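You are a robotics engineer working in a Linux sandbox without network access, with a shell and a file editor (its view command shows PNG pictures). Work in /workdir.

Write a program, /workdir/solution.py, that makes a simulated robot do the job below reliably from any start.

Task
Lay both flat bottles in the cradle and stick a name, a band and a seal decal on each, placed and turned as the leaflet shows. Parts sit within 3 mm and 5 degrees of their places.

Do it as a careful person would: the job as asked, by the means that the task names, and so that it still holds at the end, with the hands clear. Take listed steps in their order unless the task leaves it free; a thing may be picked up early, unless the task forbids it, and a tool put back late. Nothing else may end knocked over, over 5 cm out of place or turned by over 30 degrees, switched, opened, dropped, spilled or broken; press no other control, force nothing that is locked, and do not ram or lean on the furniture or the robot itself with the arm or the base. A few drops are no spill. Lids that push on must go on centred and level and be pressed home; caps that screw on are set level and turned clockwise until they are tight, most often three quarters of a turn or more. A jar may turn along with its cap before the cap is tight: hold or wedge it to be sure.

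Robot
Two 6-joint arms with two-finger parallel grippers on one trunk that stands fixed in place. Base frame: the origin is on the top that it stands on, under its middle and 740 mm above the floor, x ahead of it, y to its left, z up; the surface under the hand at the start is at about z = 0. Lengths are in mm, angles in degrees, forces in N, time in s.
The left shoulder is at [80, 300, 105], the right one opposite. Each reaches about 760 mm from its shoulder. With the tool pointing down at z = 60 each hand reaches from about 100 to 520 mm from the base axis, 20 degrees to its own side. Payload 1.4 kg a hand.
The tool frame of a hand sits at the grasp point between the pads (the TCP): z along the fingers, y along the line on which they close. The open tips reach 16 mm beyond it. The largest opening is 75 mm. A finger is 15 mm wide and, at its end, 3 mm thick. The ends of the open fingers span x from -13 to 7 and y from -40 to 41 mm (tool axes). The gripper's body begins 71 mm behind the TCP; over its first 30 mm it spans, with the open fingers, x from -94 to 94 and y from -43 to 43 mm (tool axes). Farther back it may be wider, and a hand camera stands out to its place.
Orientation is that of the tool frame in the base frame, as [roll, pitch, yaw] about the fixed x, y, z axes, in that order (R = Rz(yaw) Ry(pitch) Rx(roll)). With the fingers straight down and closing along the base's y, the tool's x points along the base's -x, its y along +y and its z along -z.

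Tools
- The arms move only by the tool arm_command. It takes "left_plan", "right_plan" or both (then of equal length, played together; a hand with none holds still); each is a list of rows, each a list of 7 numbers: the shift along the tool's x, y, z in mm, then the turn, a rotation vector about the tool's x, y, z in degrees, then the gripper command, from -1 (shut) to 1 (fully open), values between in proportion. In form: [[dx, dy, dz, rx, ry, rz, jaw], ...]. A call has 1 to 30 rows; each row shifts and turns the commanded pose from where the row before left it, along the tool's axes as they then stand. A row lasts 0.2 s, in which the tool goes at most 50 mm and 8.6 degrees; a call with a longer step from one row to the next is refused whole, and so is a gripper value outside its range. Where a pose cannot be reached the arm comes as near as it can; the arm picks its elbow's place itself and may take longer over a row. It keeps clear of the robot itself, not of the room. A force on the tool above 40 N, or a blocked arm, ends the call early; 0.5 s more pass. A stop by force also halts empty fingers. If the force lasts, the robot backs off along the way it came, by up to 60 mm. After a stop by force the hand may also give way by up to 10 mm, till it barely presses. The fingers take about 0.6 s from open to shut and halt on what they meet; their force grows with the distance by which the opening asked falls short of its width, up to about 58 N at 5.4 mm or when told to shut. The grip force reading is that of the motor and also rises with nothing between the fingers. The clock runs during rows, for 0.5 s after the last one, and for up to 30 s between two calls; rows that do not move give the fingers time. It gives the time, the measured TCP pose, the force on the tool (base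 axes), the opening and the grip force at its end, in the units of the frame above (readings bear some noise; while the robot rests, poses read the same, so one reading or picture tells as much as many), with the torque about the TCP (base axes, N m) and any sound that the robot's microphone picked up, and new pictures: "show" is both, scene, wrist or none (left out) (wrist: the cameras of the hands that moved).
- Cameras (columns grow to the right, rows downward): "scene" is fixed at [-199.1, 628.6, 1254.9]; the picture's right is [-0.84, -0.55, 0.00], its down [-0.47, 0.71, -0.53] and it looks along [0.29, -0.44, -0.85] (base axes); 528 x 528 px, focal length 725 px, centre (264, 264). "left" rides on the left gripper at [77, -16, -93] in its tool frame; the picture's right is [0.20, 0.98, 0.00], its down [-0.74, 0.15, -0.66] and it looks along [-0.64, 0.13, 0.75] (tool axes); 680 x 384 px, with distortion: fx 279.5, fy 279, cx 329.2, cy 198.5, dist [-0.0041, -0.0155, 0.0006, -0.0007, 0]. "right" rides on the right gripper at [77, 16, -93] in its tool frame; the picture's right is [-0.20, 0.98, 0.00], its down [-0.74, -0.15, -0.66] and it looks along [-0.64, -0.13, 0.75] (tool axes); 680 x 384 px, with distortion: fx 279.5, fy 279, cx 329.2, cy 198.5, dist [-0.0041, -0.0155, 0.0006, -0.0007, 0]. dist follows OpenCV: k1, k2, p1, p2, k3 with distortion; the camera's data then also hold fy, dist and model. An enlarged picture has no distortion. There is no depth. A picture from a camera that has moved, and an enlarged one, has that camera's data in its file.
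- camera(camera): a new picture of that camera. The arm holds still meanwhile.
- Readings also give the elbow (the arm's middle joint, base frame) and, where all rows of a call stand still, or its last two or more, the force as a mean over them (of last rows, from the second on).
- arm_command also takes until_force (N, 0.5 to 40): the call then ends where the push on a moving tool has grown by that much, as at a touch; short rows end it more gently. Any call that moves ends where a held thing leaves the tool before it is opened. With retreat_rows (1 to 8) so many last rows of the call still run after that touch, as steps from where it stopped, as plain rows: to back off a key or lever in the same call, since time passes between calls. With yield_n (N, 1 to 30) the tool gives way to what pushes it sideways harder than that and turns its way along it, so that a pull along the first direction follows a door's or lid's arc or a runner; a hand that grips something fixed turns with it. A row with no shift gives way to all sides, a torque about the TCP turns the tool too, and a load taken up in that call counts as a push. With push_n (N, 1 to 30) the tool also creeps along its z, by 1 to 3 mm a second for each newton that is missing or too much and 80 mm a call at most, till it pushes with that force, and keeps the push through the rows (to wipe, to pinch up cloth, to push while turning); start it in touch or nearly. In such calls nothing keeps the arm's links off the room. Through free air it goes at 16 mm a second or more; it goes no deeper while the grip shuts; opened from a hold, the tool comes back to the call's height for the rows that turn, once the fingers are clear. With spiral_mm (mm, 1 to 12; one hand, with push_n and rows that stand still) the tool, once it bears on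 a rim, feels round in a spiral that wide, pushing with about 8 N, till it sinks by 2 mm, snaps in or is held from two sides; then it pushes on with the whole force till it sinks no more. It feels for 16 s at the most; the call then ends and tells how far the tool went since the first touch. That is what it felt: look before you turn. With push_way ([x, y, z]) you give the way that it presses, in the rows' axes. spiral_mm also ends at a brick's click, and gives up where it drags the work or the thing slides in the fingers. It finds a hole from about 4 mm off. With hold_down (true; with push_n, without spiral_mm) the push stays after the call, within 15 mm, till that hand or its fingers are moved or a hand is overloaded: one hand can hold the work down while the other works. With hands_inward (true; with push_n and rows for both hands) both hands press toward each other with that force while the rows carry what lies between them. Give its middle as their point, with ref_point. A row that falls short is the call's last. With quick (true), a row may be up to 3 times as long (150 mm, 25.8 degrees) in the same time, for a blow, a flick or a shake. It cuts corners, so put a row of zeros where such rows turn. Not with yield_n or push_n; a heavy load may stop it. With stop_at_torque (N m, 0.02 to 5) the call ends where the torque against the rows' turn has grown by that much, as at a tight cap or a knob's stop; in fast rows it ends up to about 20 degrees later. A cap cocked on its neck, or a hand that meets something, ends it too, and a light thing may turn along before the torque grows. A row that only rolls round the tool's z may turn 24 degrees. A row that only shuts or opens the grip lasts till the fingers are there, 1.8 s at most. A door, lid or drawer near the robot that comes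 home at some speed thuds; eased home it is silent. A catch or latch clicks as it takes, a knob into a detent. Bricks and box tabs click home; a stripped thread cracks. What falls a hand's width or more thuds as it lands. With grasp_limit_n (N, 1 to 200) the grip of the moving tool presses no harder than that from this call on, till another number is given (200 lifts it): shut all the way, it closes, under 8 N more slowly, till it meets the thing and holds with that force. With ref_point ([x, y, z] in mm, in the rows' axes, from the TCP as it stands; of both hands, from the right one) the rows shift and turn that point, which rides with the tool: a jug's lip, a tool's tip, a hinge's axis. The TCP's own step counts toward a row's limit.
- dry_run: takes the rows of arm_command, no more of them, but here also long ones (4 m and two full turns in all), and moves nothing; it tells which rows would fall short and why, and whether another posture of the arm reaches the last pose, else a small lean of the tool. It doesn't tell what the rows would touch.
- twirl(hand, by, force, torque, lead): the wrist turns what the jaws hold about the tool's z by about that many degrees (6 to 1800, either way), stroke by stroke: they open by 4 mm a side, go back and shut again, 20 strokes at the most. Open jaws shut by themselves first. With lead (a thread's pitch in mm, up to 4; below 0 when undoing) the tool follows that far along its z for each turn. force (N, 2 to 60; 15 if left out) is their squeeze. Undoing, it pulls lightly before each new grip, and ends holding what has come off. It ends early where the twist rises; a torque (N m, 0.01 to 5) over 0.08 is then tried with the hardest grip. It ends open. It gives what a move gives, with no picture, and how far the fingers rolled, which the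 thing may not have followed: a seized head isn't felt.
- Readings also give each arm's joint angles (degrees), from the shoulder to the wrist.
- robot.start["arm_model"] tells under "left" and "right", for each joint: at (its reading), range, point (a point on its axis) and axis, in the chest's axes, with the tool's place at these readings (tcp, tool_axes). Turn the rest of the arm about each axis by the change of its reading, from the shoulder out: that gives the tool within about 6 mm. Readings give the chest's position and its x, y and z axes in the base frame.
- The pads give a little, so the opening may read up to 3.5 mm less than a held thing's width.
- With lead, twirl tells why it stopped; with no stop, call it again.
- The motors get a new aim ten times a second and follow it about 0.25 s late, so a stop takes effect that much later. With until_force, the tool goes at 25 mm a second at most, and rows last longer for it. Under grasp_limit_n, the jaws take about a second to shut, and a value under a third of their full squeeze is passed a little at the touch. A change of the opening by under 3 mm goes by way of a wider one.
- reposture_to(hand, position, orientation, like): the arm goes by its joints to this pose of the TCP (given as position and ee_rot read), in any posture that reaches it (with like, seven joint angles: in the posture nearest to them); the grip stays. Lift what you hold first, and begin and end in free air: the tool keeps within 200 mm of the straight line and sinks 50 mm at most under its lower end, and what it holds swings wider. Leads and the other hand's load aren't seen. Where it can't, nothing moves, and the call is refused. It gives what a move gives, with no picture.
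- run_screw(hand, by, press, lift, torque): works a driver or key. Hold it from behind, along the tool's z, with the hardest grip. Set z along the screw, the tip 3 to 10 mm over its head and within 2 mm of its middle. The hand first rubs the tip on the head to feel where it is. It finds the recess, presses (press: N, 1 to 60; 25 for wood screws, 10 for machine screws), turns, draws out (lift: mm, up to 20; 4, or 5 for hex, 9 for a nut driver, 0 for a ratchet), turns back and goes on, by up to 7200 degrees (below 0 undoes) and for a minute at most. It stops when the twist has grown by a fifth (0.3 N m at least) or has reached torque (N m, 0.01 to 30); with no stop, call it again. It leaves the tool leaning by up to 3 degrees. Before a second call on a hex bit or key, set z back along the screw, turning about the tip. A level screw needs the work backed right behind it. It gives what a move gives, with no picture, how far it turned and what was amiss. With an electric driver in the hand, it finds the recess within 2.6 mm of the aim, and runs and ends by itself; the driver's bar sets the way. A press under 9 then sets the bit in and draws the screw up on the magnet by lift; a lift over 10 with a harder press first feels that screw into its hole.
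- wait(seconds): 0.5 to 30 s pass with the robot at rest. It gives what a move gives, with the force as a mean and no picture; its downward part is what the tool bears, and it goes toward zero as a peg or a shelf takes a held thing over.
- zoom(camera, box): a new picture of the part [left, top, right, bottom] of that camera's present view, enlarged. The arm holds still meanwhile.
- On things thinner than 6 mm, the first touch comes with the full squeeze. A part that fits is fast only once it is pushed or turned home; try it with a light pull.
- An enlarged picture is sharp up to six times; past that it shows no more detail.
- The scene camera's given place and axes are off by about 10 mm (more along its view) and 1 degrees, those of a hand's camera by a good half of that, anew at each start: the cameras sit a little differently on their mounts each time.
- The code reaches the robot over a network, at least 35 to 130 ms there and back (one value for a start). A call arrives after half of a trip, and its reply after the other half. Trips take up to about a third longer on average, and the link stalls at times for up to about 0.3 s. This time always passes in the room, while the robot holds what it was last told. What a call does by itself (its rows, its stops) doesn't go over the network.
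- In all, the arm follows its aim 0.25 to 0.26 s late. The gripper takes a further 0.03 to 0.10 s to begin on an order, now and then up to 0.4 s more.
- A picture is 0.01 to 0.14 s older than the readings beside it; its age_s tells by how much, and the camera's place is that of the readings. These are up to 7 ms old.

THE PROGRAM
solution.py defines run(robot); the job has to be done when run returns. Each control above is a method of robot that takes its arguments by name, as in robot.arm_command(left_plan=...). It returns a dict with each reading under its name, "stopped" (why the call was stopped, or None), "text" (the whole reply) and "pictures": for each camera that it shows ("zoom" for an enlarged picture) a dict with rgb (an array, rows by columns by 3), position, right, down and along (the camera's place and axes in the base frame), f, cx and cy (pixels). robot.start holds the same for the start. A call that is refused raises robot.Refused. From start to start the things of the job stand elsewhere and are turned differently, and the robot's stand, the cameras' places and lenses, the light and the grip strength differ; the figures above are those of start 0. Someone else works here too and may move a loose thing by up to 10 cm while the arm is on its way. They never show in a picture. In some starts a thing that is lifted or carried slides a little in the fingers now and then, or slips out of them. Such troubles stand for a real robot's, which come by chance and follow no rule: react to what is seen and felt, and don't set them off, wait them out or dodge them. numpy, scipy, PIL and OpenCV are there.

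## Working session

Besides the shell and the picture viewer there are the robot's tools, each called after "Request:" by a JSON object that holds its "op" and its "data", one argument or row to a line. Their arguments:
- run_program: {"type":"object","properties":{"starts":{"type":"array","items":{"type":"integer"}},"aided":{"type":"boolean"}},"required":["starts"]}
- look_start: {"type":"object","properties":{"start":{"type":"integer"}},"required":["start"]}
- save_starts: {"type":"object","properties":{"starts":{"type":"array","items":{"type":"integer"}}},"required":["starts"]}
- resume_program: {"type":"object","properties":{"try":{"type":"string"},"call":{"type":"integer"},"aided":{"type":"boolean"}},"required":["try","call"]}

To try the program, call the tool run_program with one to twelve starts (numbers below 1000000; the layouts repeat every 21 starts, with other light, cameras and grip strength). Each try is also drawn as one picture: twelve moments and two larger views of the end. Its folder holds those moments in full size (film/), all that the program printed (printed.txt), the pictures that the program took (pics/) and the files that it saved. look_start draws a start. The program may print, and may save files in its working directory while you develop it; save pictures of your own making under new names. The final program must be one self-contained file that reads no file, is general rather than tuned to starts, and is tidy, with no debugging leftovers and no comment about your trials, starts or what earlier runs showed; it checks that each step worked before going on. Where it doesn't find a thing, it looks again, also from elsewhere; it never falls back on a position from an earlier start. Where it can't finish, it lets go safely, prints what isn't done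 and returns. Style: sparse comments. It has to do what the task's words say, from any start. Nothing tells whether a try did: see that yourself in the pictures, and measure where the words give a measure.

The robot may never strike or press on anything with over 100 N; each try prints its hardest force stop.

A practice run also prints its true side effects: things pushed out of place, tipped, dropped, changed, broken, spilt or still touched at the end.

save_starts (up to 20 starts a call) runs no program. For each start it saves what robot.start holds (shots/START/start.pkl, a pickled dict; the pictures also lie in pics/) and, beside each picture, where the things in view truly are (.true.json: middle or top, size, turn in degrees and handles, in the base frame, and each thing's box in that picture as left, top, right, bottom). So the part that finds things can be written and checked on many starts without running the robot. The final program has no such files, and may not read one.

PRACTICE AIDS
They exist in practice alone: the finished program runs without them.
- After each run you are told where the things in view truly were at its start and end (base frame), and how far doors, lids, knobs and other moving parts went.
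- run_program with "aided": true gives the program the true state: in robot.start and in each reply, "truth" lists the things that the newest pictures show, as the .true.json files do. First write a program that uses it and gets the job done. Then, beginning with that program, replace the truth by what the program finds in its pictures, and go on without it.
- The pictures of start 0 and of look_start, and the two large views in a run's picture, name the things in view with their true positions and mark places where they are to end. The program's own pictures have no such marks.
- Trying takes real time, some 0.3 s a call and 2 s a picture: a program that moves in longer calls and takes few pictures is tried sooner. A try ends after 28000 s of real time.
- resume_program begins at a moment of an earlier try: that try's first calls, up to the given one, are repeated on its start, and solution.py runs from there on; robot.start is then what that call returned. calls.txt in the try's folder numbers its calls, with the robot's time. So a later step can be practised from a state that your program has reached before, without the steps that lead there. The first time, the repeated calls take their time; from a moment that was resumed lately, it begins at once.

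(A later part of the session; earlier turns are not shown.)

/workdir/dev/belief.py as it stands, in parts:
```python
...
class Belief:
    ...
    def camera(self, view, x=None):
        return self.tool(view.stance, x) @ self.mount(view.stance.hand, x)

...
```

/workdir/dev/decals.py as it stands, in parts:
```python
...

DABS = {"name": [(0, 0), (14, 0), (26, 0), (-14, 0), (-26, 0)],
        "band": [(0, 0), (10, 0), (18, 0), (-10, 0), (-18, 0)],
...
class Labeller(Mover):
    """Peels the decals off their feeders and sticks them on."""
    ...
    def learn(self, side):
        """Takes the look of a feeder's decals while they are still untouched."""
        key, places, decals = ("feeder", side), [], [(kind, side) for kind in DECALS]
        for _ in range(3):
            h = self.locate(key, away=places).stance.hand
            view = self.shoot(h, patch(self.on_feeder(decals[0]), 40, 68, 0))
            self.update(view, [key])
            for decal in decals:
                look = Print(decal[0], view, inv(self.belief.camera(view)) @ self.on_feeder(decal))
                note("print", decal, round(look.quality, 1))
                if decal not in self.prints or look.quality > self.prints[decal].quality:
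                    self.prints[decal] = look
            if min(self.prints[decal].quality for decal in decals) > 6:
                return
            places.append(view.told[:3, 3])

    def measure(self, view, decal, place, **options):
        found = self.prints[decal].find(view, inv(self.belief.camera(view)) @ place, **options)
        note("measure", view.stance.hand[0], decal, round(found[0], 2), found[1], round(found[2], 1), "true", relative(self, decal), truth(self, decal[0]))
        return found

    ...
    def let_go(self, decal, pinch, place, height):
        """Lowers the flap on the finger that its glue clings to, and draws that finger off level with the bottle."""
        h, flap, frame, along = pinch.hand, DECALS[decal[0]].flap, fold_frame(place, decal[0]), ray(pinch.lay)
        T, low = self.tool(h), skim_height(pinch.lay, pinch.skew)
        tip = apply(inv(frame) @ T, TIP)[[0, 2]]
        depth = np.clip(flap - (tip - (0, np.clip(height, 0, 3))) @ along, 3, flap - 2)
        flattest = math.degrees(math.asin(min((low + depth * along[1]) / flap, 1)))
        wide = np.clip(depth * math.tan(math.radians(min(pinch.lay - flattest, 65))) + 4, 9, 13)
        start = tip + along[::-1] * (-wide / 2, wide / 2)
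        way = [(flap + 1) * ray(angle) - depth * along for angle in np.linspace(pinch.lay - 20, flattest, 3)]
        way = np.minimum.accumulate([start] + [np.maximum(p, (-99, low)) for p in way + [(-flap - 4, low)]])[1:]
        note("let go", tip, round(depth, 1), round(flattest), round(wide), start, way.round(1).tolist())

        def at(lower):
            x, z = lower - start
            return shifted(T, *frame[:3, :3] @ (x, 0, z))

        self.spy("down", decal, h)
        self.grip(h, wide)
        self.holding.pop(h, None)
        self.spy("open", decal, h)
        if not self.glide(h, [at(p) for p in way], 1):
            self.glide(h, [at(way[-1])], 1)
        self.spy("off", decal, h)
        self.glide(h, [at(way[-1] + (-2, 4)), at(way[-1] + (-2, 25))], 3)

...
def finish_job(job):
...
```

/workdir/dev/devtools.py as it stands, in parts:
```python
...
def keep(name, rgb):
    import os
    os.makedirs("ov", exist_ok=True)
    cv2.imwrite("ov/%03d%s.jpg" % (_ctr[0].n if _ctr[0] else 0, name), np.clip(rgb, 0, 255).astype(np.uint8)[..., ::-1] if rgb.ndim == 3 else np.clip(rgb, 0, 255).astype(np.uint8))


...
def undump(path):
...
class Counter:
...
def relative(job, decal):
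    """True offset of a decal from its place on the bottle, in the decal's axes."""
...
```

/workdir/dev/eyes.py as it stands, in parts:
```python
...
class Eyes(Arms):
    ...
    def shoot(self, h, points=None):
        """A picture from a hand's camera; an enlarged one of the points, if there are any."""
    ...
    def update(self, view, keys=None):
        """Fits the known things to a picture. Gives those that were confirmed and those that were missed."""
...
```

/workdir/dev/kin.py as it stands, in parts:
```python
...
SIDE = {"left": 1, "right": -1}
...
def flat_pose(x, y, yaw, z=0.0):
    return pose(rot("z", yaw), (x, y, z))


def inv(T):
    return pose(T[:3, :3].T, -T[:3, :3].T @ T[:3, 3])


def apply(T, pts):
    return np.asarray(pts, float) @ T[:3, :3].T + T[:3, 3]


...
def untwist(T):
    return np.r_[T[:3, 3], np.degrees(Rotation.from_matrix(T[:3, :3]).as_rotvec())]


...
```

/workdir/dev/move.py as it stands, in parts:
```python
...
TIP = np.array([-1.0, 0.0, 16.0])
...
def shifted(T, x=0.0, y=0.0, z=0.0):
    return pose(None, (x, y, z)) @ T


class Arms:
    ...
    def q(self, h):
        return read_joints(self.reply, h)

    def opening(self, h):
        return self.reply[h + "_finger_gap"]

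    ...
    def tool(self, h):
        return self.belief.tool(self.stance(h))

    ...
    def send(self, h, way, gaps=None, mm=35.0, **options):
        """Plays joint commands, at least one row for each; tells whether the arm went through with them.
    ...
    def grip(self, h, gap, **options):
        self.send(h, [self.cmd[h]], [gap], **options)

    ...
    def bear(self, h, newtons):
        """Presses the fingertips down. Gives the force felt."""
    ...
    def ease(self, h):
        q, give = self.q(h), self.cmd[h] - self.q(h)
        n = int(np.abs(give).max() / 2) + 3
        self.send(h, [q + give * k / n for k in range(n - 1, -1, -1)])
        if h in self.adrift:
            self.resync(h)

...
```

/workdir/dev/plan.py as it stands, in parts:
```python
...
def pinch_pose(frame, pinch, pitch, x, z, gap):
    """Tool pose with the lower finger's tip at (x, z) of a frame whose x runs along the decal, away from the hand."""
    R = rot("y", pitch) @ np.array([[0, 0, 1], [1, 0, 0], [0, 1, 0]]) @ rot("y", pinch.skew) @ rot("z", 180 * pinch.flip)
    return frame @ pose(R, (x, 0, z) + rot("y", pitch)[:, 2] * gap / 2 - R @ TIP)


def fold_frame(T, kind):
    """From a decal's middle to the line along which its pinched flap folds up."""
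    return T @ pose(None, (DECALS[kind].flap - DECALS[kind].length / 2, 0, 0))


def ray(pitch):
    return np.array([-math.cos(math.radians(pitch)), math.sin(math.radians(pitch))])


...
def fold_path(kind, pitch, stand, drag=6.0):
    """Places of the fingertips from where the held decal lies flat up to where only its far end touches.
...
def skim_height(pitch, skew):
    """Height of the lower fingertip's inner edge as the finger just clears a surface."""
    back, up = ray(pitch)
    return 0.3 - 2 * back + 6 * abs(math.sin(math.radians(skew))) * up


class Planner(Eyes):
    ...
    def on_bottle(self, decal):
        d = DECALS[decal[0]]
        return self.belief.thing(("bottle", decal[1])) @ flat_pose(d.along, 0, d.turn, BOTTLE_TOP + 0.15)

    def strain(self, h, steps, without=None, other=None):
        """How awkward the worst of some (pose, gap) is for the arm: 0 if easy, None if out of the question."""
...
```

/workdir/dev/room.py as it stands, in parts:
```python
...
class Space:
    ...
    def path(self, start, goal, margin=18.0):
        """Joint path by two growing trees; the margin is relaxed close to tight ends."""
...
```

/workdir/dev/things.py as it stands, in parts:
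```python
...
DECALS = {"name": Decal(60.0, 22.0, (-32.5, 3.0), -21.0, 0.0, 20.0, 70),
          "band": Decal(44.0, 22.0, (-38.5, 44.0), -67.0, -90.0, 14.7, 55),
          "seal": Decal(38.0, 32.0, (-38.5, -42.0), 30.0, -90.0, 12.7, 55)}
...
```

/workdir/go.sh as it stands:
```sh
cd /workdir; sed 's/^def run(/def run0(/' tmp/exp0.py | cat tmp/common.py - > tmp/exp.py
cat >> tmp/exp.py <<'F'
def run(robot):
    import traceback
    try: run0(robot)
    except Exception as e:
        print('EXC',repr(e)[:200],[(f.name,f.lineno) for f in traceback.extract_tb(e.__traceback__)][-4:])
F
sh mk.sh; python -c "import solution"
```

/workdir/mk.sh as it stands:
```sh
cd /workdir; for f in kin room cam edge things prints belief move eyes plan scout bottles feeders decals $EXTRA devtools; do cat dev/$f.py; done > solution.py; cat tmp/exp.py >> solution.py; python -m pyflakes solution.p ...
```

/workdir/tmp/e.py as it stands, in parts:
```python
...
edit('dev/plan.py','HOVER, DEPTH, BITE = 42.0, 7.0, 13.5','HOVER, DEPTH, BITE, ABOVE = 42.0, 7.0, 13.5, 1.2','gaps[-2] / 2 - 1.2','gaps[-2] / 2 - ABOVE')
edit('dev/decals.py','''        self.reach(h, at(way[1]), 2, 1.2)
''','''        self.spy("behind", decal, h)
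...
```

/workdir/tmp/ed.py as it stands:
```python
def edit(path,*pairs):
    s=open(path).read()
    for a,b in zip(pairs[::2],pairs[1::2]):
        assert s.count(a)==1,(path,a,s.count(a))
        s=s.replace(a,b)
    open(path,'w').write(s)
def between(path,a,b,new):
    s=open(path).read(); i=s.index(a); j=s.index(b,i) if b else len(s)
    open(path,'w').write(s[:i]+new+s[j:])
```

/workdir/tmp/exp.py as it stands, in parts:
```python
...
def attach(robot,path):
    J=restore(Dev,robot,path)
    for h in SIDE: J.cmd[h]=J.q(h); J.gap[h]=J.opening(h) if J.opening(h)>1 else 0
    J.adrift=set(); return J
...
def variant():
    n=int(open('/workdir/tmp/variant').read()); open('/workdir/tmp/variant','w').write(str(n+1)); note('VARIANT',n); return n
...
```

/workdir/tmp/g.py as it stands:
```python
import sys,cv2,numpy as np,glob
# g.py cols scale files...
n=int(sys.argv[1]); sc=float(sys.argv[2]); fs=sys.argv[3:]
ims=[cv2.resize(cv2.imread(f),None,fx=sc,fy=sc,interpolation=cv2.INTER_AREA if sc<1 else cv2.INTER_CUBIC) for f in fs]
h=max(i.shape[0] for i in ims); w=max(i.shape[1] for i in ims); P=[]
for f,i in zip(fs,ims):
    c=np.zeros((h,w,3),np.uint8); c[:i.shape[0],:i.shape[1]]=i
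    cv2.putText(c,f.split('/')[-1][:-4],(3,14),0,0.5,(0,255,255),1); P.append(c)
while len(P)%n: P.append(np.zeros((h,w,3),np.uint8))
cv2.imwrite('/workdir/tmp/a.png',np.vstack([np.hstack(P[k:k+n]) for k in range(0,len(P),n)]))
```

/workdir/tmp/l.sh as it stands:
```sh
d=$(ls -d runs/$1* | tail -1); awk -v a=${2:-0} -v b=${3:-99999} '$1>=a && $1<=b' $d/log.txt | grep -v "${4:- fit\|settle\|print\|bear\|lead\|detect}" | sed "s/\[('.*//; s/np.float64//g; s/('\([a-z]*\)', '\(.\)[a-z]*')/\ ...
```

```bash
cd /workdir; for a in "78 326 350" "78 456 480" "78 528 550" "91 368 392" "97 725 748"; do set -- $a; echo "== $1"; sh tmp/l.sh 108_start$1 $2 $3 ' fit\|settle\|print\|detect\|try\|lead\|seat\|dab' | sed 's/\[(.*//' | cut -c1-220; done
```

```text
== 78
331 bear [0.3, -0.5, 7.2] [ 1.4 -0.3 -0.9 -0.1 -0.2 -0.1]
333 measure r band-l 0.78 [-0.63 1.13 0.29] -0.3 true ([7.0, 1.0], 0, 68.0, 0) 
333 pin 0 []
333 let go [-0.54 10.22] 4.5 19 13 [-7.04 10.22] [[-7.0, 10.2], [-11.2, 6.5], [-14.8, 0.6], [-18.7, 0.3]]
339 measure r band-l 0.91 [5.66 2.83 2.21] 1.0 true ([6.0, 2.0], 3, 60.0, 0) 
345 bear [0.5, -0.4, 14.3] [-0.8 0.3 -1. -0. 0.2 -0. ]
348 bear [-1.0, -0.4, 14.3] [-1.3 0.6 -1.2 0. 0.3 -0.1]
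== 78
461 bear [1.1, -0.5, 10.6] [ 1.2 -0.1 -0.5 -0.1 -0.3 0. ]
463 measure l seal-l 0.75 [-0.74 0.9 -0.43] 0.3 true ([4.0, 7.0], 1, 67.0, 0) 
463 pin 0 []
463 let go [-2.13 4.29] 8.7 45 13 [-8.45 4.29] [[-8.5, 4.2], [-8.5, 2.9], [-9.7, 1.0], [-16.7, 0.3]]
470 measure l seal-l 0.95 [-2.39 6.66 0.05] 1.0 true ([-3.0, 6.0], 1, 61.0, 3) 
476 bear [-0.3, 1.0, 9.0] [ 1.7 0.2 -7.8 0.7 -0.2 0.1]
479 bear [-0.6, 1.1, 13.7] [ 1.5 0.3 -1.3 0.2 -0.3 0.1]
== 78
533 bear [1.2, 0.1, 4.5] [-2.3 -1.1 -3.4 -0.6 0.9 -0.1]
535 measure r seal-r 0.77 [-1.13 0.39 -0.01] 0.6 true ([4.0, 1.0], 0, 66.0, 0) 
535 pin 0 []
535 let go [-1.37 3.85] 9.2 84 9 [-5.72 2.69] [[-5.7, 2.7], [-5.7, 2.7], [-5.7, 2.7], [-16.7, 2.7]]
541 measure r seal-r 0.96 [-1.41 0.45 0.67] 1.0 true ([-1.0, 0.0], 0, 60.0, 0) 
547 bear [-1.1, -0.2, 13.9] [ 0.7 -0.1 -0.6 -0.3 -0.3 0.1]
550 bear [0.0, -0.6, 14.2] [ 0.8 -0.1 -0.5 -0.1 -0.2 -0. ]
== 91
373 bear [-0.8, -0.4, 4.7] [ 0.6 -0.2 -0.6 -0.1 -0.2 0. ]
375 measure l band-l 0.92 [-0.05 -0.12 0.34] -0.1 true ([6.0, 0.0], 0, 68.0, 0) 
375 pin 0 []
375 let go [-0.64 9.23] 5.5 24 13 [-7.11 8.66] [[-7.1, 8.7], [-10.8, 5.5], [-13.9, 0.9], [-18.7, 0.5]]
382 measure l band-l 0.88 [0.9 0.05 0.64] 1.0 true ([0.0, -1.0], 0, 61.0, 1) 
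388 bear [-1.0, -0.9, 14.7] [-0.6 -0.4 -1.2 -0. 0.1 -0. ]
391 bear [1.0, -0.8, 14.0] [-0.4 -0.1 -1.1 0.1 0.2 -0. ]
== 97
730 bear [0.9, -0.4, 7.2] [ 1.3 -0.7 -0.5 -0.1 -0.2 -0.1]
732 measure r seal-r 0.74 [ 0.56 -0.96 -0.37] -0.3 true ([6.0, -1.0], 0, 67.0, 0) 
732 pin 0 []
732 let go [-1.12 7.18] 5.4 28 12 [-7.35 6.64] [[-7.3, 6.6], [-9.0, 4.5], [-11.7, 0.9], [-16.7, 0.5]]
738 measure r seal-r 0.98 [ 0.21 -1.16 -0.25] 1.0 true ([0.0, -1.0], 0, 60.0, 0) 
744 bear [-0.1, -0.1, 15.3] [ 0.6 -0.2 -1.3 -0.2 -0.2 0. ]
747 bear [-1.1, 0.1, 14.6] [ 0.3 -0.3 -1.2 -0.2 -0.1 0. ]
```

```bash
cd /workdir; sh tmp/l.sh 108_start78 436 464 'settle\|print\|detect\|try\|lead\|seat\|dab' | sed 's/\[(.*//' | cut -c1-200; d=runs/108_start78/ov; ls $d | awk '$1>"436" && $1<"464"' | tr '\n' ' '; python tmp/g.py 2 0.9 $d/463.jpg $d/333.jpg
```

```text
438 fit {('cradle',): [4, 90, 0.07], feeder-l: [74, 162, 0.05], bottle-l: [4, 60, 0.09], bottle-r: [37, 54, 0.27]} 10.2
438 fit {feeder-l: [67, 162, 0.05], bottle-l: [3, 60, 0.09], bottle-r: [37, 55, 0.26]} 8.3
438 fit {feeder-l: [64, 162, 0.05], bottle-r: [37, 55, 0.26]} 7.9
438 fit {bottle-r: [34, 55, 0.16]} 0.4
439 fit {('cradle',): [45, 81, 0.44], feeder-l: [60, 61, 0.97], feeder-r: [82, 101, 0.78], bottle-l: [81, 89, 0.85], bottle-r: [78, 83, 0.84]} 4.5
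441 fit {('cradle',): [44, 82, 0.4], feeder-l: [49, 49, 1.0], feeder-r: [83, 102, 0.81], bottle-l: [82, 93, 0.86], bottle-r: [83, 86, 0.91]} 4.1
446 fit {('cradle',): [55, 76, 0.72], feeder-l: [56, 57, 0.96], feeder-r: [73, 103, 0.69], bottle-l: [104, 106, 0.98], bottle-r: [53, 54, 0.96]} 1.5
453 bear [0.9, 0.4, 8.1] [ 1.2 -0.2 -0.4 -0.1 -0.3 0. ]
455 fit {bottle-l: [59, 105, 0.13]} 2.5
455 measure l seal-l 0.75 [ 1.73 -3.62 -0.93] -0.0 true ([5.0, 1.0], 0, 67.0, 1) 
455 now [-0.97 1.56 0.99 -0.02 0.28 -0.49] aim [-1.1 0. 0. 0. 0. 0. ]
458 fit {('cradle',): [49, 80, 0.61], feeder-l: [50, 51, 0.96], feeder-r: [76, 101, 0.75], bottle-l: [98, 102, 0.96], bottle-r: [51, 53, 0.92]} 0.8
461 bear [1.1, -0.5, 10.6] [ 1.2 -0.1 -0.5 -0.1 -0.3 0. ]
463 fit {bottle-l: [60, 108, 0.17]} 1.1
463 measure l seal-l 0.75 [-0.74 0.9 -0.43] 0.3 true ([4.0, 7.0], 1, 67.0, 0) 
463 pin 0 []
463 let go [-2.13 4.29] 8.7 45 13 [-8.45 4.29] [[-8.5, 4.2], [-8.5, 2.9], [-9.7, 1.0], [-16.7, 0.3]]
438.jpg 439.jpg 441.jpg 446.jpg 455.jpg 455match.jpg 458.jpg 463.jpg 463match.jpg 
```

View /workdir/tmp/a.png

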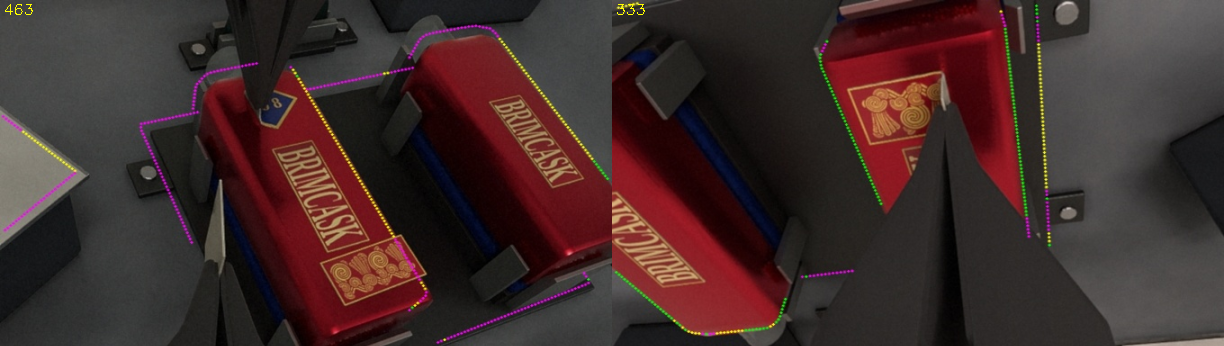

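```bash
cd /workdir; python - <<'F'
import sys; sys.path.insert(0,'tmp')
from ed import *
edit('dev/decals.py','''        self.update(view, [key])
        return self.measure(view, decal, self.on_bottle(decal), **options)
''','''        trust = 0.5 if key in self.update(view, [key])[1] else 1.0
        score, offset, height = self.measure(view, decal, self.on_bottle(decal), **options)
        return trust * score, offset, height
''')
F
cat > tmp/exp0.py <<'F'
def run(robot):
    J=attach(robot,'/workdir/runs/108_start78/letgo_333.pkl'); decal,pinch,offset,height=J.extra; h=pinch.hand
    J.cmd[h]=undump('/workdir/runs/108_start78/letgo_333.pkl')[1]['cmd'][h]
    F=fold_frame(J.on_bottle(decal),decal[0])
    def spy(tag,decal,h):
        v=J.shoot(h,apply(J.tool(h),[TIP+(i,j,k) for i in (-30,30) for j in (-25,25) for k in (-15,30)]))
        keep(tag,v.rgb); print(tag,relative(J,decal),J.opening(h),apply(inv(F)@J.tool(h),TIP).round(1))
    J.spy=spy
    glide=J.glide
    def g(h,targets,mm=5.0,beyond=0):
        for T in targets: r=glide(h,[T],mm); spy('step',decal,h)
        return r
    J.glide=g
    J.let_go(decal,pinch,J.on_bottle(decal)@flat_pose(*offset),height)
F
sh go.sh
```

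```text
(no output)
```

Request:
{"op": "resume_program", "data": {
  "try": "108_start78",
  "call": 333,
  "aided": true
}}

```text
start 78: the program ran to its end; ended at 592 s after 16 calls; force stops 0; side effects: none; picture: runs/118_start78/film.png
truly, at the start (base frame, mm): flat red bottle middle [211.0, 353.0, 17.0], turned -115.0 degrees; band decal middle [122.0, 204.0, 75.0], turned 30.0 degrees; name decal middle [147.0, 171.0, 75.0], turned -60.0 degrees; blue seal decal middle [164.0, 129.0, 75.0], turned 30.0 degrees; flat red bottle middle [288.0, -381.0, 17.0], turned -120.0 degrees; band decal middle [292.0, -177.0, 75.0], turned -5.0 degrees; name decal middle [294.0, -218.0, 75.0], turned -95.0 degrees; green seal decal middle [284.0, -262.0, 75.0], turned -5.0 degrees; decal feeder middle [326.0, -224.0, 38.0], turned -95.0 degrees; name decal carton middle [560.0, -390.0, 35.0], turned -87.0 degrees; decal feeder middle [177.0, 184.0, 38.0], turned -60.0 degrees; decal squeegee middle [315.0, -60.0, 30.0], turned -90.0 degrees; leaflet middle [496.0, -4.0, 133.0], turned -91.0 degrees; seal decal carton middle [550.0, -565.0, 35.0], turned -95.0 degrees
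truly, at the end (base frame, mm): flat red bottle middle [169.0, 8.0, 43.0], turned -90.0 degrees; band decal middle [103.0, 8.0, 60.0], turned -90.0 degrees; name decal middle [148.0, 8.0, 60.0], turned -90.0 degrees; blue seal decal middle [164.0, 129.0, 75.0], turned 30.0 degrees; flat red bottle middle [167.0, -128.0, 43.0], turned -90.0 degrees; band decal middle [292.0, -177.0, 75.0], turned -5.0 degrees; name decal middle [147.0, -126.0, 60.0], turned -90.0 degrees; green seal decal middle [284.0, -262.0, 75.0], turned -5.0 degrees; decal feeder middle [177.0, 184.0, 38.0], turned -60.0 degrees; decal squeegee middle [315.0, -60.0, 30.0], turned -90.0 degrees; decal feeder middle [326.0, -224.0, 38.0], turned -95.0 degrees; leaflet middle [496.0, -4.0, 133.0], turned -91.0 degrees
down ([7.0, 1.0], 0, 68.0, 0) 0.0 [-1.6  0.9 10.1]
open ([3.0, 1.0], 0, 68.0, 9) 13.2 [-2.1  2.2 10.2]
step ([4.0, 1.0], 1, 68.0, 7) 13.2 [-1.5  1.3 10.2]
step ([1.0, 1.0], 0, 65.0, 14) 13.0 [-7.6  0.4  6.5]
step ([0.0, 1.0], 0, 60.0, 0) 13.0 [-10.3   2.3   0.5]
step ([0.0, 1.0], 0, 60.0, 0) 13.0 [-12.4   0.7  -0.3]
off ([0.0, 1.0], 0, 60.0, 0) 13.0 [-12.4   0.7  -0.3]
step ([0.0, 1.0], 0, 60.0, 0) 13.0 [-14.3   0.7   5.1]
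step ([0.0, 1.0], 0, 60.0, 0) 13.0 [-15.4  -0.2  25. ]
```

```bash
cd /workdir; python - <<'F'
import sys; sys.path.insert(0,'tmp')
from ed import *
edit('dev/decals.py','''        T, low = self.tool(h), skim_height(pinch.lay, pinch.skew)
''','''        T, steep = self.tool(h), max(pinch.lay - 70, 0) / 20 * STEEP[0]
        low = skim_height(pinch.lay, pinch.skew) + 2 * steep
''','+ 4, 9, 13)\n','+ 4, 9, 13) + 3 * steep\n','DABS = {','STEEP = [1]\nDABS = {')
F
cat > tmp/exp0.py <<'F'
def run(robot):
    J=attach(robot,'/workdir/runs/108_start78/letgo_333.pkl'); decal,pinch,offset,height=J.extra; h=pinch.hand
    J.cmd[h]=undump('/workdir/runs/108_start78/letgo_333.pkl')[1]['cmd'][h]
    J.spy=lambda *a:None
    STEEP[0],dz=[(0,0),(1,0),(1,-1.2),(0,-1.2),(1,1.5)][variant()]
    J.let_go(decal,pinch,shifted(J.on_bottle(decal)@flat_pose(*offset),z=dz),height)
    J.shoot(h); print(STEEP,dz,relative(J,decal))
F
echo 0 > tmp/variant; sh go.sh
```

```text
(no output)
```

Request:
{"op": "resume_program", "data": {
  "try": "108_start78",
  "call": 333,
  "aided": true
}}

```text
start 78: the program ran to its end; ended at 588 s after 4 calls; force stops 0; side effects: none; picture: runs/119_start78/film.png
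truly, at the start (base frame, mm): flat red bottle middle [211.0, 353.0, 17.0], turned -115.0 degrees; band decal middle [122.0, 204.0, 75.0], turned 30.0 degrees; name decal middle [147.0, 171.0, 75.0], turned -60.0 degrees; blue seal decal middle [164.0, 129.0, 75.0], turned 30.0 degrees; flat red bottle middle [288.0, -381.0, 17.0], turned -120.0 degrees; band decal middle [292.0, -177.0, 75.0], turned -5.0 degrees; name decal middle [294.0, -218.0, 75.0], turned -95.0 degrees; green seal decal middle [284.0, -262.0, 75.0], turned -5.0 degrees; decal feeder middle [326.0, -224.0, 38.0], turned -95.0 degrees; name decal carton middle [560.0, -390.0, 35.0], turned -87.0 degrees; decal feeder middle [177.0, 184.0, 38.0], turned -60.0 degrees; decal squeegee middle [315.0, -60.0, 30.0], turned -90.0 degrees; leaflet middle [496.0, -4.0, 133.0], turned -91.0 degrees; seal decal carton middle [550.0, -565.0, 35.0], turned -95.0 degrees
truly, at the end (base frame, mm): flat red bottle middle [169.0, 8.0, 43.0], turned -90.0 degrees; band decal middle [102.0, 1.0, 60.0], turned -92.0 degrees; name decal middle [148.0, 8.0, 60.0], turned -90.0 degrees; blue seal decal middle [164.0, 129.0, 75.0], turned 30.0 degrees; flat red bottle middle [167.0, -128.0, 43.0], turned -90.0 degrees; band decal middle [292.0, -177.0, 75.0], turned -5.0 degrees; name decal middle [147.0, -126.0, 60.0], turned -90.0 degrees; green seal decal middle [284.0, -262.0, 75.0], turned -5.0 degrees; decal feeder middle [177.0, 184.0, 38.0], turned -60.0 degrees; decal squeegee middle [315.0, -60.0, 30.0], turned -90.0 degrees; decal feeder middle [326.0, -224.0, 38.0], turned -95.0 degrees; leaflet middle [496.0, -4.0, 133.0], turned -91.0 degrees
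[0] 0 ([7.0, 0.0], -2, 60.0, 0)
```

Request:
{"op": "resume_program", "data": {
  "try": "108_start78",
  "call": 333,
  "aided": true
}}

```text
start 78: the program ran to its end; ended at 588 s after 4 calls; force stops 0; side effects: none; picture: runs/120_start78/film.png
truly, at the start (base frame, mm): flat red bottle middle [211.0, 353.0, 17.0], turned -115.0 degrees; band decal middle [122.0, 204.0, 75.0], turned 30.0 degrees; name decal middle [147.0, 171.0, 75.0], turned -60.0 degrees; blue seal decal middle [164.0, 129.0, 75.0], turned 30.0 degrees; flat red bottle middle [288.0, -381.0, 17.0], turned -120.0 degrees; band decal middle [292.0, -177.0, 75.0], turned -5.0 degrees; name decal middle [294.0, -218.0, 75.0], turned -95.0 degrees; green seal decal middle [284.0, -262.0, 75.0], turned -5.0 degrees; decal feeder middle [326.0, -224.0, 38.0], turned -95.0 degrees; name decal carton middle [560.0, -390.0, 35.0], turned -87.0 degrees; decal feeder middle [177.0, 184.0, 38.0], turned -60.0 degrees; decal squeegee middle [315.0, -60.0, 30.0], turned -90.0 degrees; leaflet middle [496.0, -4.0, 133.0], turned -91.0 degrees; seal decal carton middle [550.0, -565.0, 35.0], turned -95.0 degrees
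truly, at the end (base frame, mm): flat red bottle middle [169.0, 8.0, 43.0], turned -90.0 degrees; band decal middle [103.0, 3.0, 60.0], turned -90.0 degrees; name decal middle [148.0, 8.0, 60.0], turned -90.0 degrees; blue seal decal middle [164.0, 129.0, 75.0], turned 30.0 degrees; flat red bottle middle [167.0, -128.0, 43.0], turned -90.0 degrees; band decal middle [292.0, -177.0, 75.0], turned -5.0 degrees; name decal middle [147.0, -126.0, 60.0], turned -90.0 degrees; green seal decal middle [284.0, -262.0, 75.0], turned -5.0 degrees; decal feeder middle [177.0, 184.0, 38.0], turned -60.0 degrees; decal squeegee middle [315.0, -60.0, 30.0], turned -90.0 degrees; decal feeder middle [326.0, -224.0, 38.0], turned -95.0 degrees; leaflet middle [496.0, -4.0, 133.0], turned -91.0 degrees
[1] 0 ([5.0, 1.0], 0, 60.0, 0)
```

Request:
{"op": "resume_program", "data": {
  "try": "108_start78",
  "call": 333,
  "aided": true
}}

```text
start 78: the program ran to its end; ended at 588 s after 4 calls; force stops 0; side effects: none; picture: runs/121_start78/film.png
truly, at the start (base frame, mm): flat red bottle middle [211.0, 353.0, 17.0], turned -115.0 degrees; band decal middle [122.0, 204.0, 75.0], turned 30.0 degrees; name decal middle [147.0, 171.0, 75.0], turned -60.0 degrees; blue seal decal middle [164.0, 129.0, 75.0], turned 30.0 degrees; flat red bottle middle [288.0, -381.0, 17.0], turned -120.0 degrees; band decal middle [292.0, -177.0, 75.0], turned -5.0 degrees; name decal middle [294.0, -218.0, 75.0], turned -95.0 degrees; green seal decal middle [284.0, -262.0, 75.0], turned -5.0 degrees; decal feeder middle [326.0, -224.0, 38.0], turned -95.0 degrees; name decal carton middle [560.0, -390.0, 35.0], turned -87.0 degrees; decal feeder middle [177.0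, 184.0, 38.0], turned -60.0 degrees; decal squeegee middle [315.0, -60.0, 30.0], turned -90.0 degrees; leaflet middle [496.0, -4.0, 133.0], turned -91.0 degrees; seal decal carton middle [550.0, -565.0, 35.0], turned -95.0 degrees
truly, at the end (base frame, mm): flat red bottle middle [169.0, 8.0, 43.0], turned -90.0 degrees; band decal middle [103.0, 2.0, 60.0], turned -90.0 degrees; name decal middle [148.0, 8.0, 60.0], turned -90.0 degrees; blue seal decal middle [164.0, 129.0, 75.0], turned 30.0 degrees; flat red bottle middle [167.0, -128.0, 43.0], turned -90.0 degrees; band decal middle [292.0, -177.0, 75.0], turned -5.0 degrees; name decal middle [147.0, -126.0, 60.0], turned -90.0 degrees; green seal decal middle [284.0, -262.0, 75.0], turned -5.0 degrees; decal feeder middle [177.0, 184.0, 38.0], turned -60.0 degrees; decal squeegee middle [315.0, -60.0, 30.0], turned -90.0 degrees; decal feeder middle [326.0, -224.0, 38.0], turned -95.0 degrees; leaflet middle [496.0, -4.0, 133.0], turned -91.0 degrees
[1] -1.2 ([6.0, 1.0], 0, 60.0, 0)
```

```bash
cd /workdir; tail -n 3 runs/119*/printed.txt runs/12[01]*/printed.txt
```

```text
==> runs/119_start78/printed.txt <==
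[0] 0 ([7.0, 0.0], -2, 60.0, 0)

==> runs/120_start78/printed.txt <==
[1] 0 ([5.0, 1.0], 0, 60.0, 0)

==> runs/121_start78/printed.txt <==
[1] -1.2 ([6.0, 1.0], 0, 60.0, 0)
```

```bash
cd /workdir; cat > tmp/exp0.py <<'F'
def run(robot):
    J=attach(robot,'/workdir/runs/108_start78/letgo_333.pkl'); decal,pinch,offset,height=J.extra; h=pinch.hand
    J.cmd[h]=undump('/workdir/runs/108_start78/letgo_333.pkl')[1]['cmd'][h]
    F=fold_frame(J.on_bottle(decal),decal[0])
    def spy(tag,decal,h):
        v=J.shoot(h,apply(J.tool(h),[TIP+(i,j,k) for i in (-30,30) for j in (-25,25) for k in (-15,30)]))
        keep(tag,v.rgb); print(tag,relative(J,decal),J.opening(h),apply(inv(F)@J.tool(h),TIP).round(1),(J.cmd[h]-J.q(h)).round(2))
    J.spy=lambda tag,d,h: tag!='down' and spy(tag,d,h)
    STEEP[0]=0; send=J.send
    def s(h,way,*a,**k):
        if len(way)>12 and not a:
            for i in range(0,len(way),3): r=send(h,way[i:i+3]); spy('s%d'%i,decal,h)
            return r
        return send(h,way,*a,**k)
    J.send=s
    J.let_go(decal,pinch,J.on_bottle(decal)@flat_pose(*offset),height)
F
sh go.sh
```

```text
(no output)
```

Request:
{"op": "resume_program", "data": {
  "try": "108_start78",
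  "call": 333,
  "aided": true
}}

```text
start 78: the program ran to its end; ended at 593 s after 18 calls; force stops 0; side effects: none; picture: runs/122_start78/film.png
truly, at the start (base frame, mm): flat red bottle middle [211.0, 353.0, 17.0], turned -115.0 degrees; band decal middle [122.0, 204.0, 75.0], turned 30.0 degrees; name decal middle [147.0, 171.0, 75.0], turned -60.0 degrees; blue seal decal middle [164.0, 129.0, 75.0], turned 30.0 degrees; flat red bottle middle [288.0, -381.0, 17.0], turned -120.0 degrees; band decal middle [292.0, -177.0, 75.0], turned -5.0 degrees; name decal middle [294.0, -218.0, 75.0], turned -95.0 degrees; green seal decal middle [284.0, -262.0, 75.0], turned -5.0 degrees; decal feeder middle [326.0, -224.0, 38.0], turned -95.0 degrees; name decal carton middle [560.0, -390.0, 35.0], turned -87.0 degrees; decal feeder middle [177.0, 184.0, 38.0], turned -60.0 degrees; decal squeegee middle [315.0, -60.0, 30.0], turned -90.0 degrees; leaflet middle [496.0, -4.0, 133.0], turned -91.0 degrees; seal decal carton middle [550.0, -565.0, 35.0], turned -95.0 degrees
truly, at the end (base frame, mm): flat red bottle middle [169.0, 8.0, 43.0], turned -90.0 degrees; band decal middle [102.0, 1.0, 60.0], turned -92.0 degrees; name decal middle [148.0, 8.0, 60.0], turned -90.0 degrees; blue seal decal middle [164.0, 129.0, 75.0], turned 30.0 degrees; flat red bottle middle [167.0, -128.0, 43.0], turned -90.0 degrees; band decal middle [292.0, -177.0, 75.0], turned -5.0 degrees; name decal middle [147.0, -126.0, 60.0], turned -90.0 degrees; green seal decal middle [284.0, -262.0, 75.0], turned -5.0 degrees; decal feeder middle [177.0, 184.0, 38.0], turned -60.0 degrees; decal squeegee middle [315.0, -60.0, 30.0], turned -90.0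 degrees; decal feeder middle [326.0, -224.0, 38.0], turned -95.0 degrees; leaflet middle [496.0, -4.0, 133.0], turned -91.0 degrees
open ([7.0, 0.0], -2, 60.0, 0) 13.0 [-1.9  2.5 10.1] [0.22 0.06 0.07 0.   0.32 0.17]
s0 ([7.0, 0.0], -2, 60.0, 0) 13.0 [-0.7  0.9  9.9] [ 0.19  0.79 -0.01  0.38  0.2   0.05]
s3 ([7.0, 0.0], -2, 60.0, 0) 13.0 [-3.9  0.8  6.5] [ 0.23  0.44 -0.61 -0.54  0.37  0.37]
s6 ([7.0, 0.0], -2, 60.0, 0) 13.0 [-7.3  1.4  5.6] [ 0.14  0.49 -0.65 -0.27  0.32  0.28]
s9 ([7.0, 0.0], -2, 60.0, 0) 13.0 [-9.   1.6  4.3] [ 0.2   0.79 -0.64 -0.3   0.31  0.44]
s12 ([7.0, 0.0], -2, 60.0, 0) 13.0 [-10.4   2.    2.4] [ 0.19  0.63 -0.54 -0.5   0.33  0.59]
s15 ([7.0, 0.0], -2, 60.0, 0) 13.0 [-13.1   1.5   0.1] [ 0.14  0.78 -0.88 -0.18  0.3   0.27]
s18 ([7.0, 0.0], -2, 60.0, 0) 13.0 [-13.2   1.3   0.3] [ 0.22  0.4  -0.35  0.18  0.27  0.26]
off ([7.0, 0.0], -2, 60.0, 0) 13.0 [-13.2   1.3   0.3] [ 0.22  0.4  -0.35  0.18  0.27  0.26]
```

```bash
cd /workdir; cat > tmp/exp0.py <<'F'
def run(robot):
    J=attach(robot,'/workdir/runs/108_start78/letgo_333.pkl'); decal,pinch,offset,height=J.extra; h=pinch.hand
    J.cmd[h]=undump('/workdir/runs/108_start78/letgo_333.pkl')[1]['cmd'][h]
    F=fold_frame(J.on_bottle(decal)@flat_pose(*offset),decal[0])
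    def spy(tag,decal=decal,h=h):
        v=J.shoot(h,apply(J.tool(h),[TIP+(i,j,k) for i in (-30,30) for j in (-25,25) for k in (-15,30)]))
        keep(tag,v.rgb); print(tag,relative(J,decal),J.opening(h),apply(inv(F)@J.tool(h),TIP).round(1),J.reply[h+'_ft_force'],J.reply[h+'_gripper_force'])
    J.grip(h,0,grasp_limit_n=1.5); spy('soft')
    for k in range(3):
        J.bear(h,9); spy('bear')
        if apply(inv(F)@J.tool(h),TIP)[2]<2: break
    J.bear(h,12); spy('bear'); J.ease(h); spy('eased')
    J.glide(h,[shifted(J.tool(h),z=3)],1); spy('up')
    J.grip(h,13,grasp_limit_n=200); spy('open')
    T=J.tool(h); J.glide(h,[shifted(T,*F[:3,:3]@(-13,0,0))],1); spy('back')
    J.glide(h,[shifted(J.tool(h),z=25)],3); spy('end')
F
sh go.sh
```

```text
(no output)
```

Request:
{"op": "resume_program", "data": {
  "try": "108_start78",
  "call": 333,
  "aided": true
}}

```text
start 78: the program ran to its end; ended at 600 s after 20 calls; force stops 0; side effects: none; picture: runs/123_start78/film.png
truly, at the start (base frame, mm): flat red bottle middle [211.0, 353.0, 17.0], turned -115.0 degrees; band decal middle [122.0, 204.0, 75.0], turned 30.0 degrees; name decal middle [147.0, 171.0, 75.0], turned -60.0 degrees; blue seal decal middle [164.0, 129.0, 75.0], turned 30.0 degrees; flat red bottle middle [288.0, -381.0, 17.0], turned -120.0 degrees; band decal middle [292.0, -177.0, 75.0], turned -5.0 degrees; name decal middle [294.0, -218.0, 75.0], turned -95.0 degrees; green seal decal middle [284.0, -262.0, 75.0], turned -5.0 degrees; decal feeder middle [326.0, -224.0, 38.0], turned -95.0 degrees; name decal carton middle [560.0, -390.0, 35.0], turned -87.0 degrees; decal feeder middle [177.0, 184.0, 38.0], turned -60.0 degrees; decal squeegee middle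 [315.0, -60.0, 30.0], turned -90.0 degrees; leaflet middle [496.0, -4.0, 133.0], turned -91.0 degrees; seal decal carton middle [550.0, -565.0, 35.0], turned -95.0 degrees
truly, at the end (base frame, mm): flat red bottle middle [169.0, 8.0, 43.0], turned -90.0 degrees; band decal middle [103.0, 9.0, 60.0], turned -90.0 degrees; name decal middle [149.0, 8.0, 60.0], turned -90.0 degrees; blue seal decal middle [164.0, 129.0, 75.0], turned 30.0 degrees; flat red bottle middle [167.0, -128.0, 43.0], turned -90.0 degrees; band decal middle [292.0, -177.0, 75.0], turned -5.0 degrees; name decal middle [147.0, -126.0, 60.0], turned -90.0 degrees; green seal decal middle [284.0, -262.0, 75.0], turned -5.0 degrees; decal feeder middle [177.0, 184.0, 38.0], turned -60.0 degrees; decal squeegee middle [315.0, -60.0, 30.0], turned -90.0 degrees; decal feeder middle [326.0, -224.0, 38.0], turned -95.0 degrees; leaflet middle [496.0, -4.0, 133.0], turned -91.0 degrees
soft ([7.0, 1.0], 0, 68.0, 0) 0.0 [-0.9  0.5 10.2] [-0.7, -0.2, 0.4] 22.3
bear ([7.0, 1.0], 0, 68.0, 0) 0.0 [-1.2  1.   9.1] [0.7, -0.4, 8.2] 22.4
bear ([7.0, 1.0], 0, 68.0, 0) 0.0 [-1.5  1.2  9.1] [-1.1, -1.4, 10.1] 22.6
bear ([7.0, 1.0], 0, 68.0, 0) 0.0 [-1.4  2.   9.1] [0.4, -0.1, 12.9] 22.5
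bear ([6.0, 1.0], 0, 68.0, 0) 0.0 [-1.7  1.9  8.8] [-0.7, -1.2, 13.6] 22.6
eased ([7.0, 1.0], 0, 68.0, 0) 0.0 [-1.2  1.  10. ] [1.0, 0.7, 1.2] 22.6
up ([7.0, 1.0], 0, 70.0, 15) 0.0 [-0.7 -0.1 13.3] [0.8, -1.8, -0.8] 22.5
open ([4.0, 1.0], 0, 70.0, 25) 13.0 [-0.7 -0.2 13.6] [-0.4, -1.1, -0.7] 0.4
back ([-1.0, 1.0], 0, 60.0, 0) 13.0 [-13.6   1.   13.3] [-0.3, -1.0, -1.3] 0.2
end ([-1.0, 1.0], 0, 60.0, 0) 13.0 [-13.4   0.3  38.4] [0.3, -0.9, -0.8] 0.1
```

```bash
cd /workdir; python - <<'F'
import sys; sys.path.insert(0,'tmp')
from ed import *
edit('dev/decals.py','''        T, steep = self.tool(h), max(pinch.lay - 70, 0) / 20 * STEEP[0]
        low = skim_height(pinch.lay, pinch.skew) + 2 * steep
''','''        T, low = self.tool(h), skim_height(pinch.lay, pinch.skew)
''','+ 4, 9, 13) + 3 * steep\n','+ 4, 9, 13)\n','STEEP = [1]\nDABS = {','DABS = {')
F
cat > tmp/steep.py <<'F'
class Steep(Labeller):
    def lay(self,decal,pinch,stand):
        self.var=None
        if decal[0]!='name':
            for pitch in (90,85,80,75):
                tips=[(stand*ray(pitch),0),(fold_path(decal[0],pitch,stand)[-1]+(0,20),0),((-DECALS[decal[0]].flap-4,skim_height(pitch,pinch.skew)),12)]
                s=self.strain(pinch.hand,[(pinch_pose(fold_frame(self.on_bottle(decal),decal[0]),pinch,pitch,*t,g),g) for t,g in tips],decal)
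                if s is not None and s<25:
                    pinch=pinch._replace(lay=pitch); self.var=int(self.vr.integers(3)); break
        Labeller.lay(self,decal,pinch,stand)
    def finish(self,decal,pinch,offset,height):
        if self.var is None: return Labeller.finish(self,decal,pinch,offset,height)
        h,place,flap=pinch.hand,self.on_bottle(decal)@offset,DECALS[decal[0]].flap
        before=relative(self,decal)
        if self.var==0: self.let_go(decal,pinch,place,height)
        else:
            if self.var==2: self.bear(h,12); self.ease(h)
            self.glide(h,[shifted(self.tool(h),z=2)],1); self.grip(h,12); self.holding.pop(h)
            T=shifted(self.tool(h),*place[:3,:3]@(-flap,0,0)); self.glide(h,[T],1); self.glide(h,[shifted(T,z=25)],3)
        self.shoot(h)
        print('V',self.var,decal[0],h[0],pinch.lay,untwist(offset)[[0,1,5]].round(1),round(height,1),before,relative(self,decal),file=open('steep.txt','a'))
def run(robot):
    J=Steep(Counter(robot)); J.vr=np.random.default_rng(int(robot.start['pictures']['left']['rgb'].sum()))
    finish_job(J)
    r=J.robot.camera(camera='scene')
    print('calls',J.robot.n,[(k[0]+s[0],*(relative(J,(k,s)) or (0,0))[:2]) for k in DECALS for s in SIDE] if J.robot.truth else '')
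F
cp tmp/steep.py tmp/exp0.py; sh go.sh
```

```text
(no output)
```

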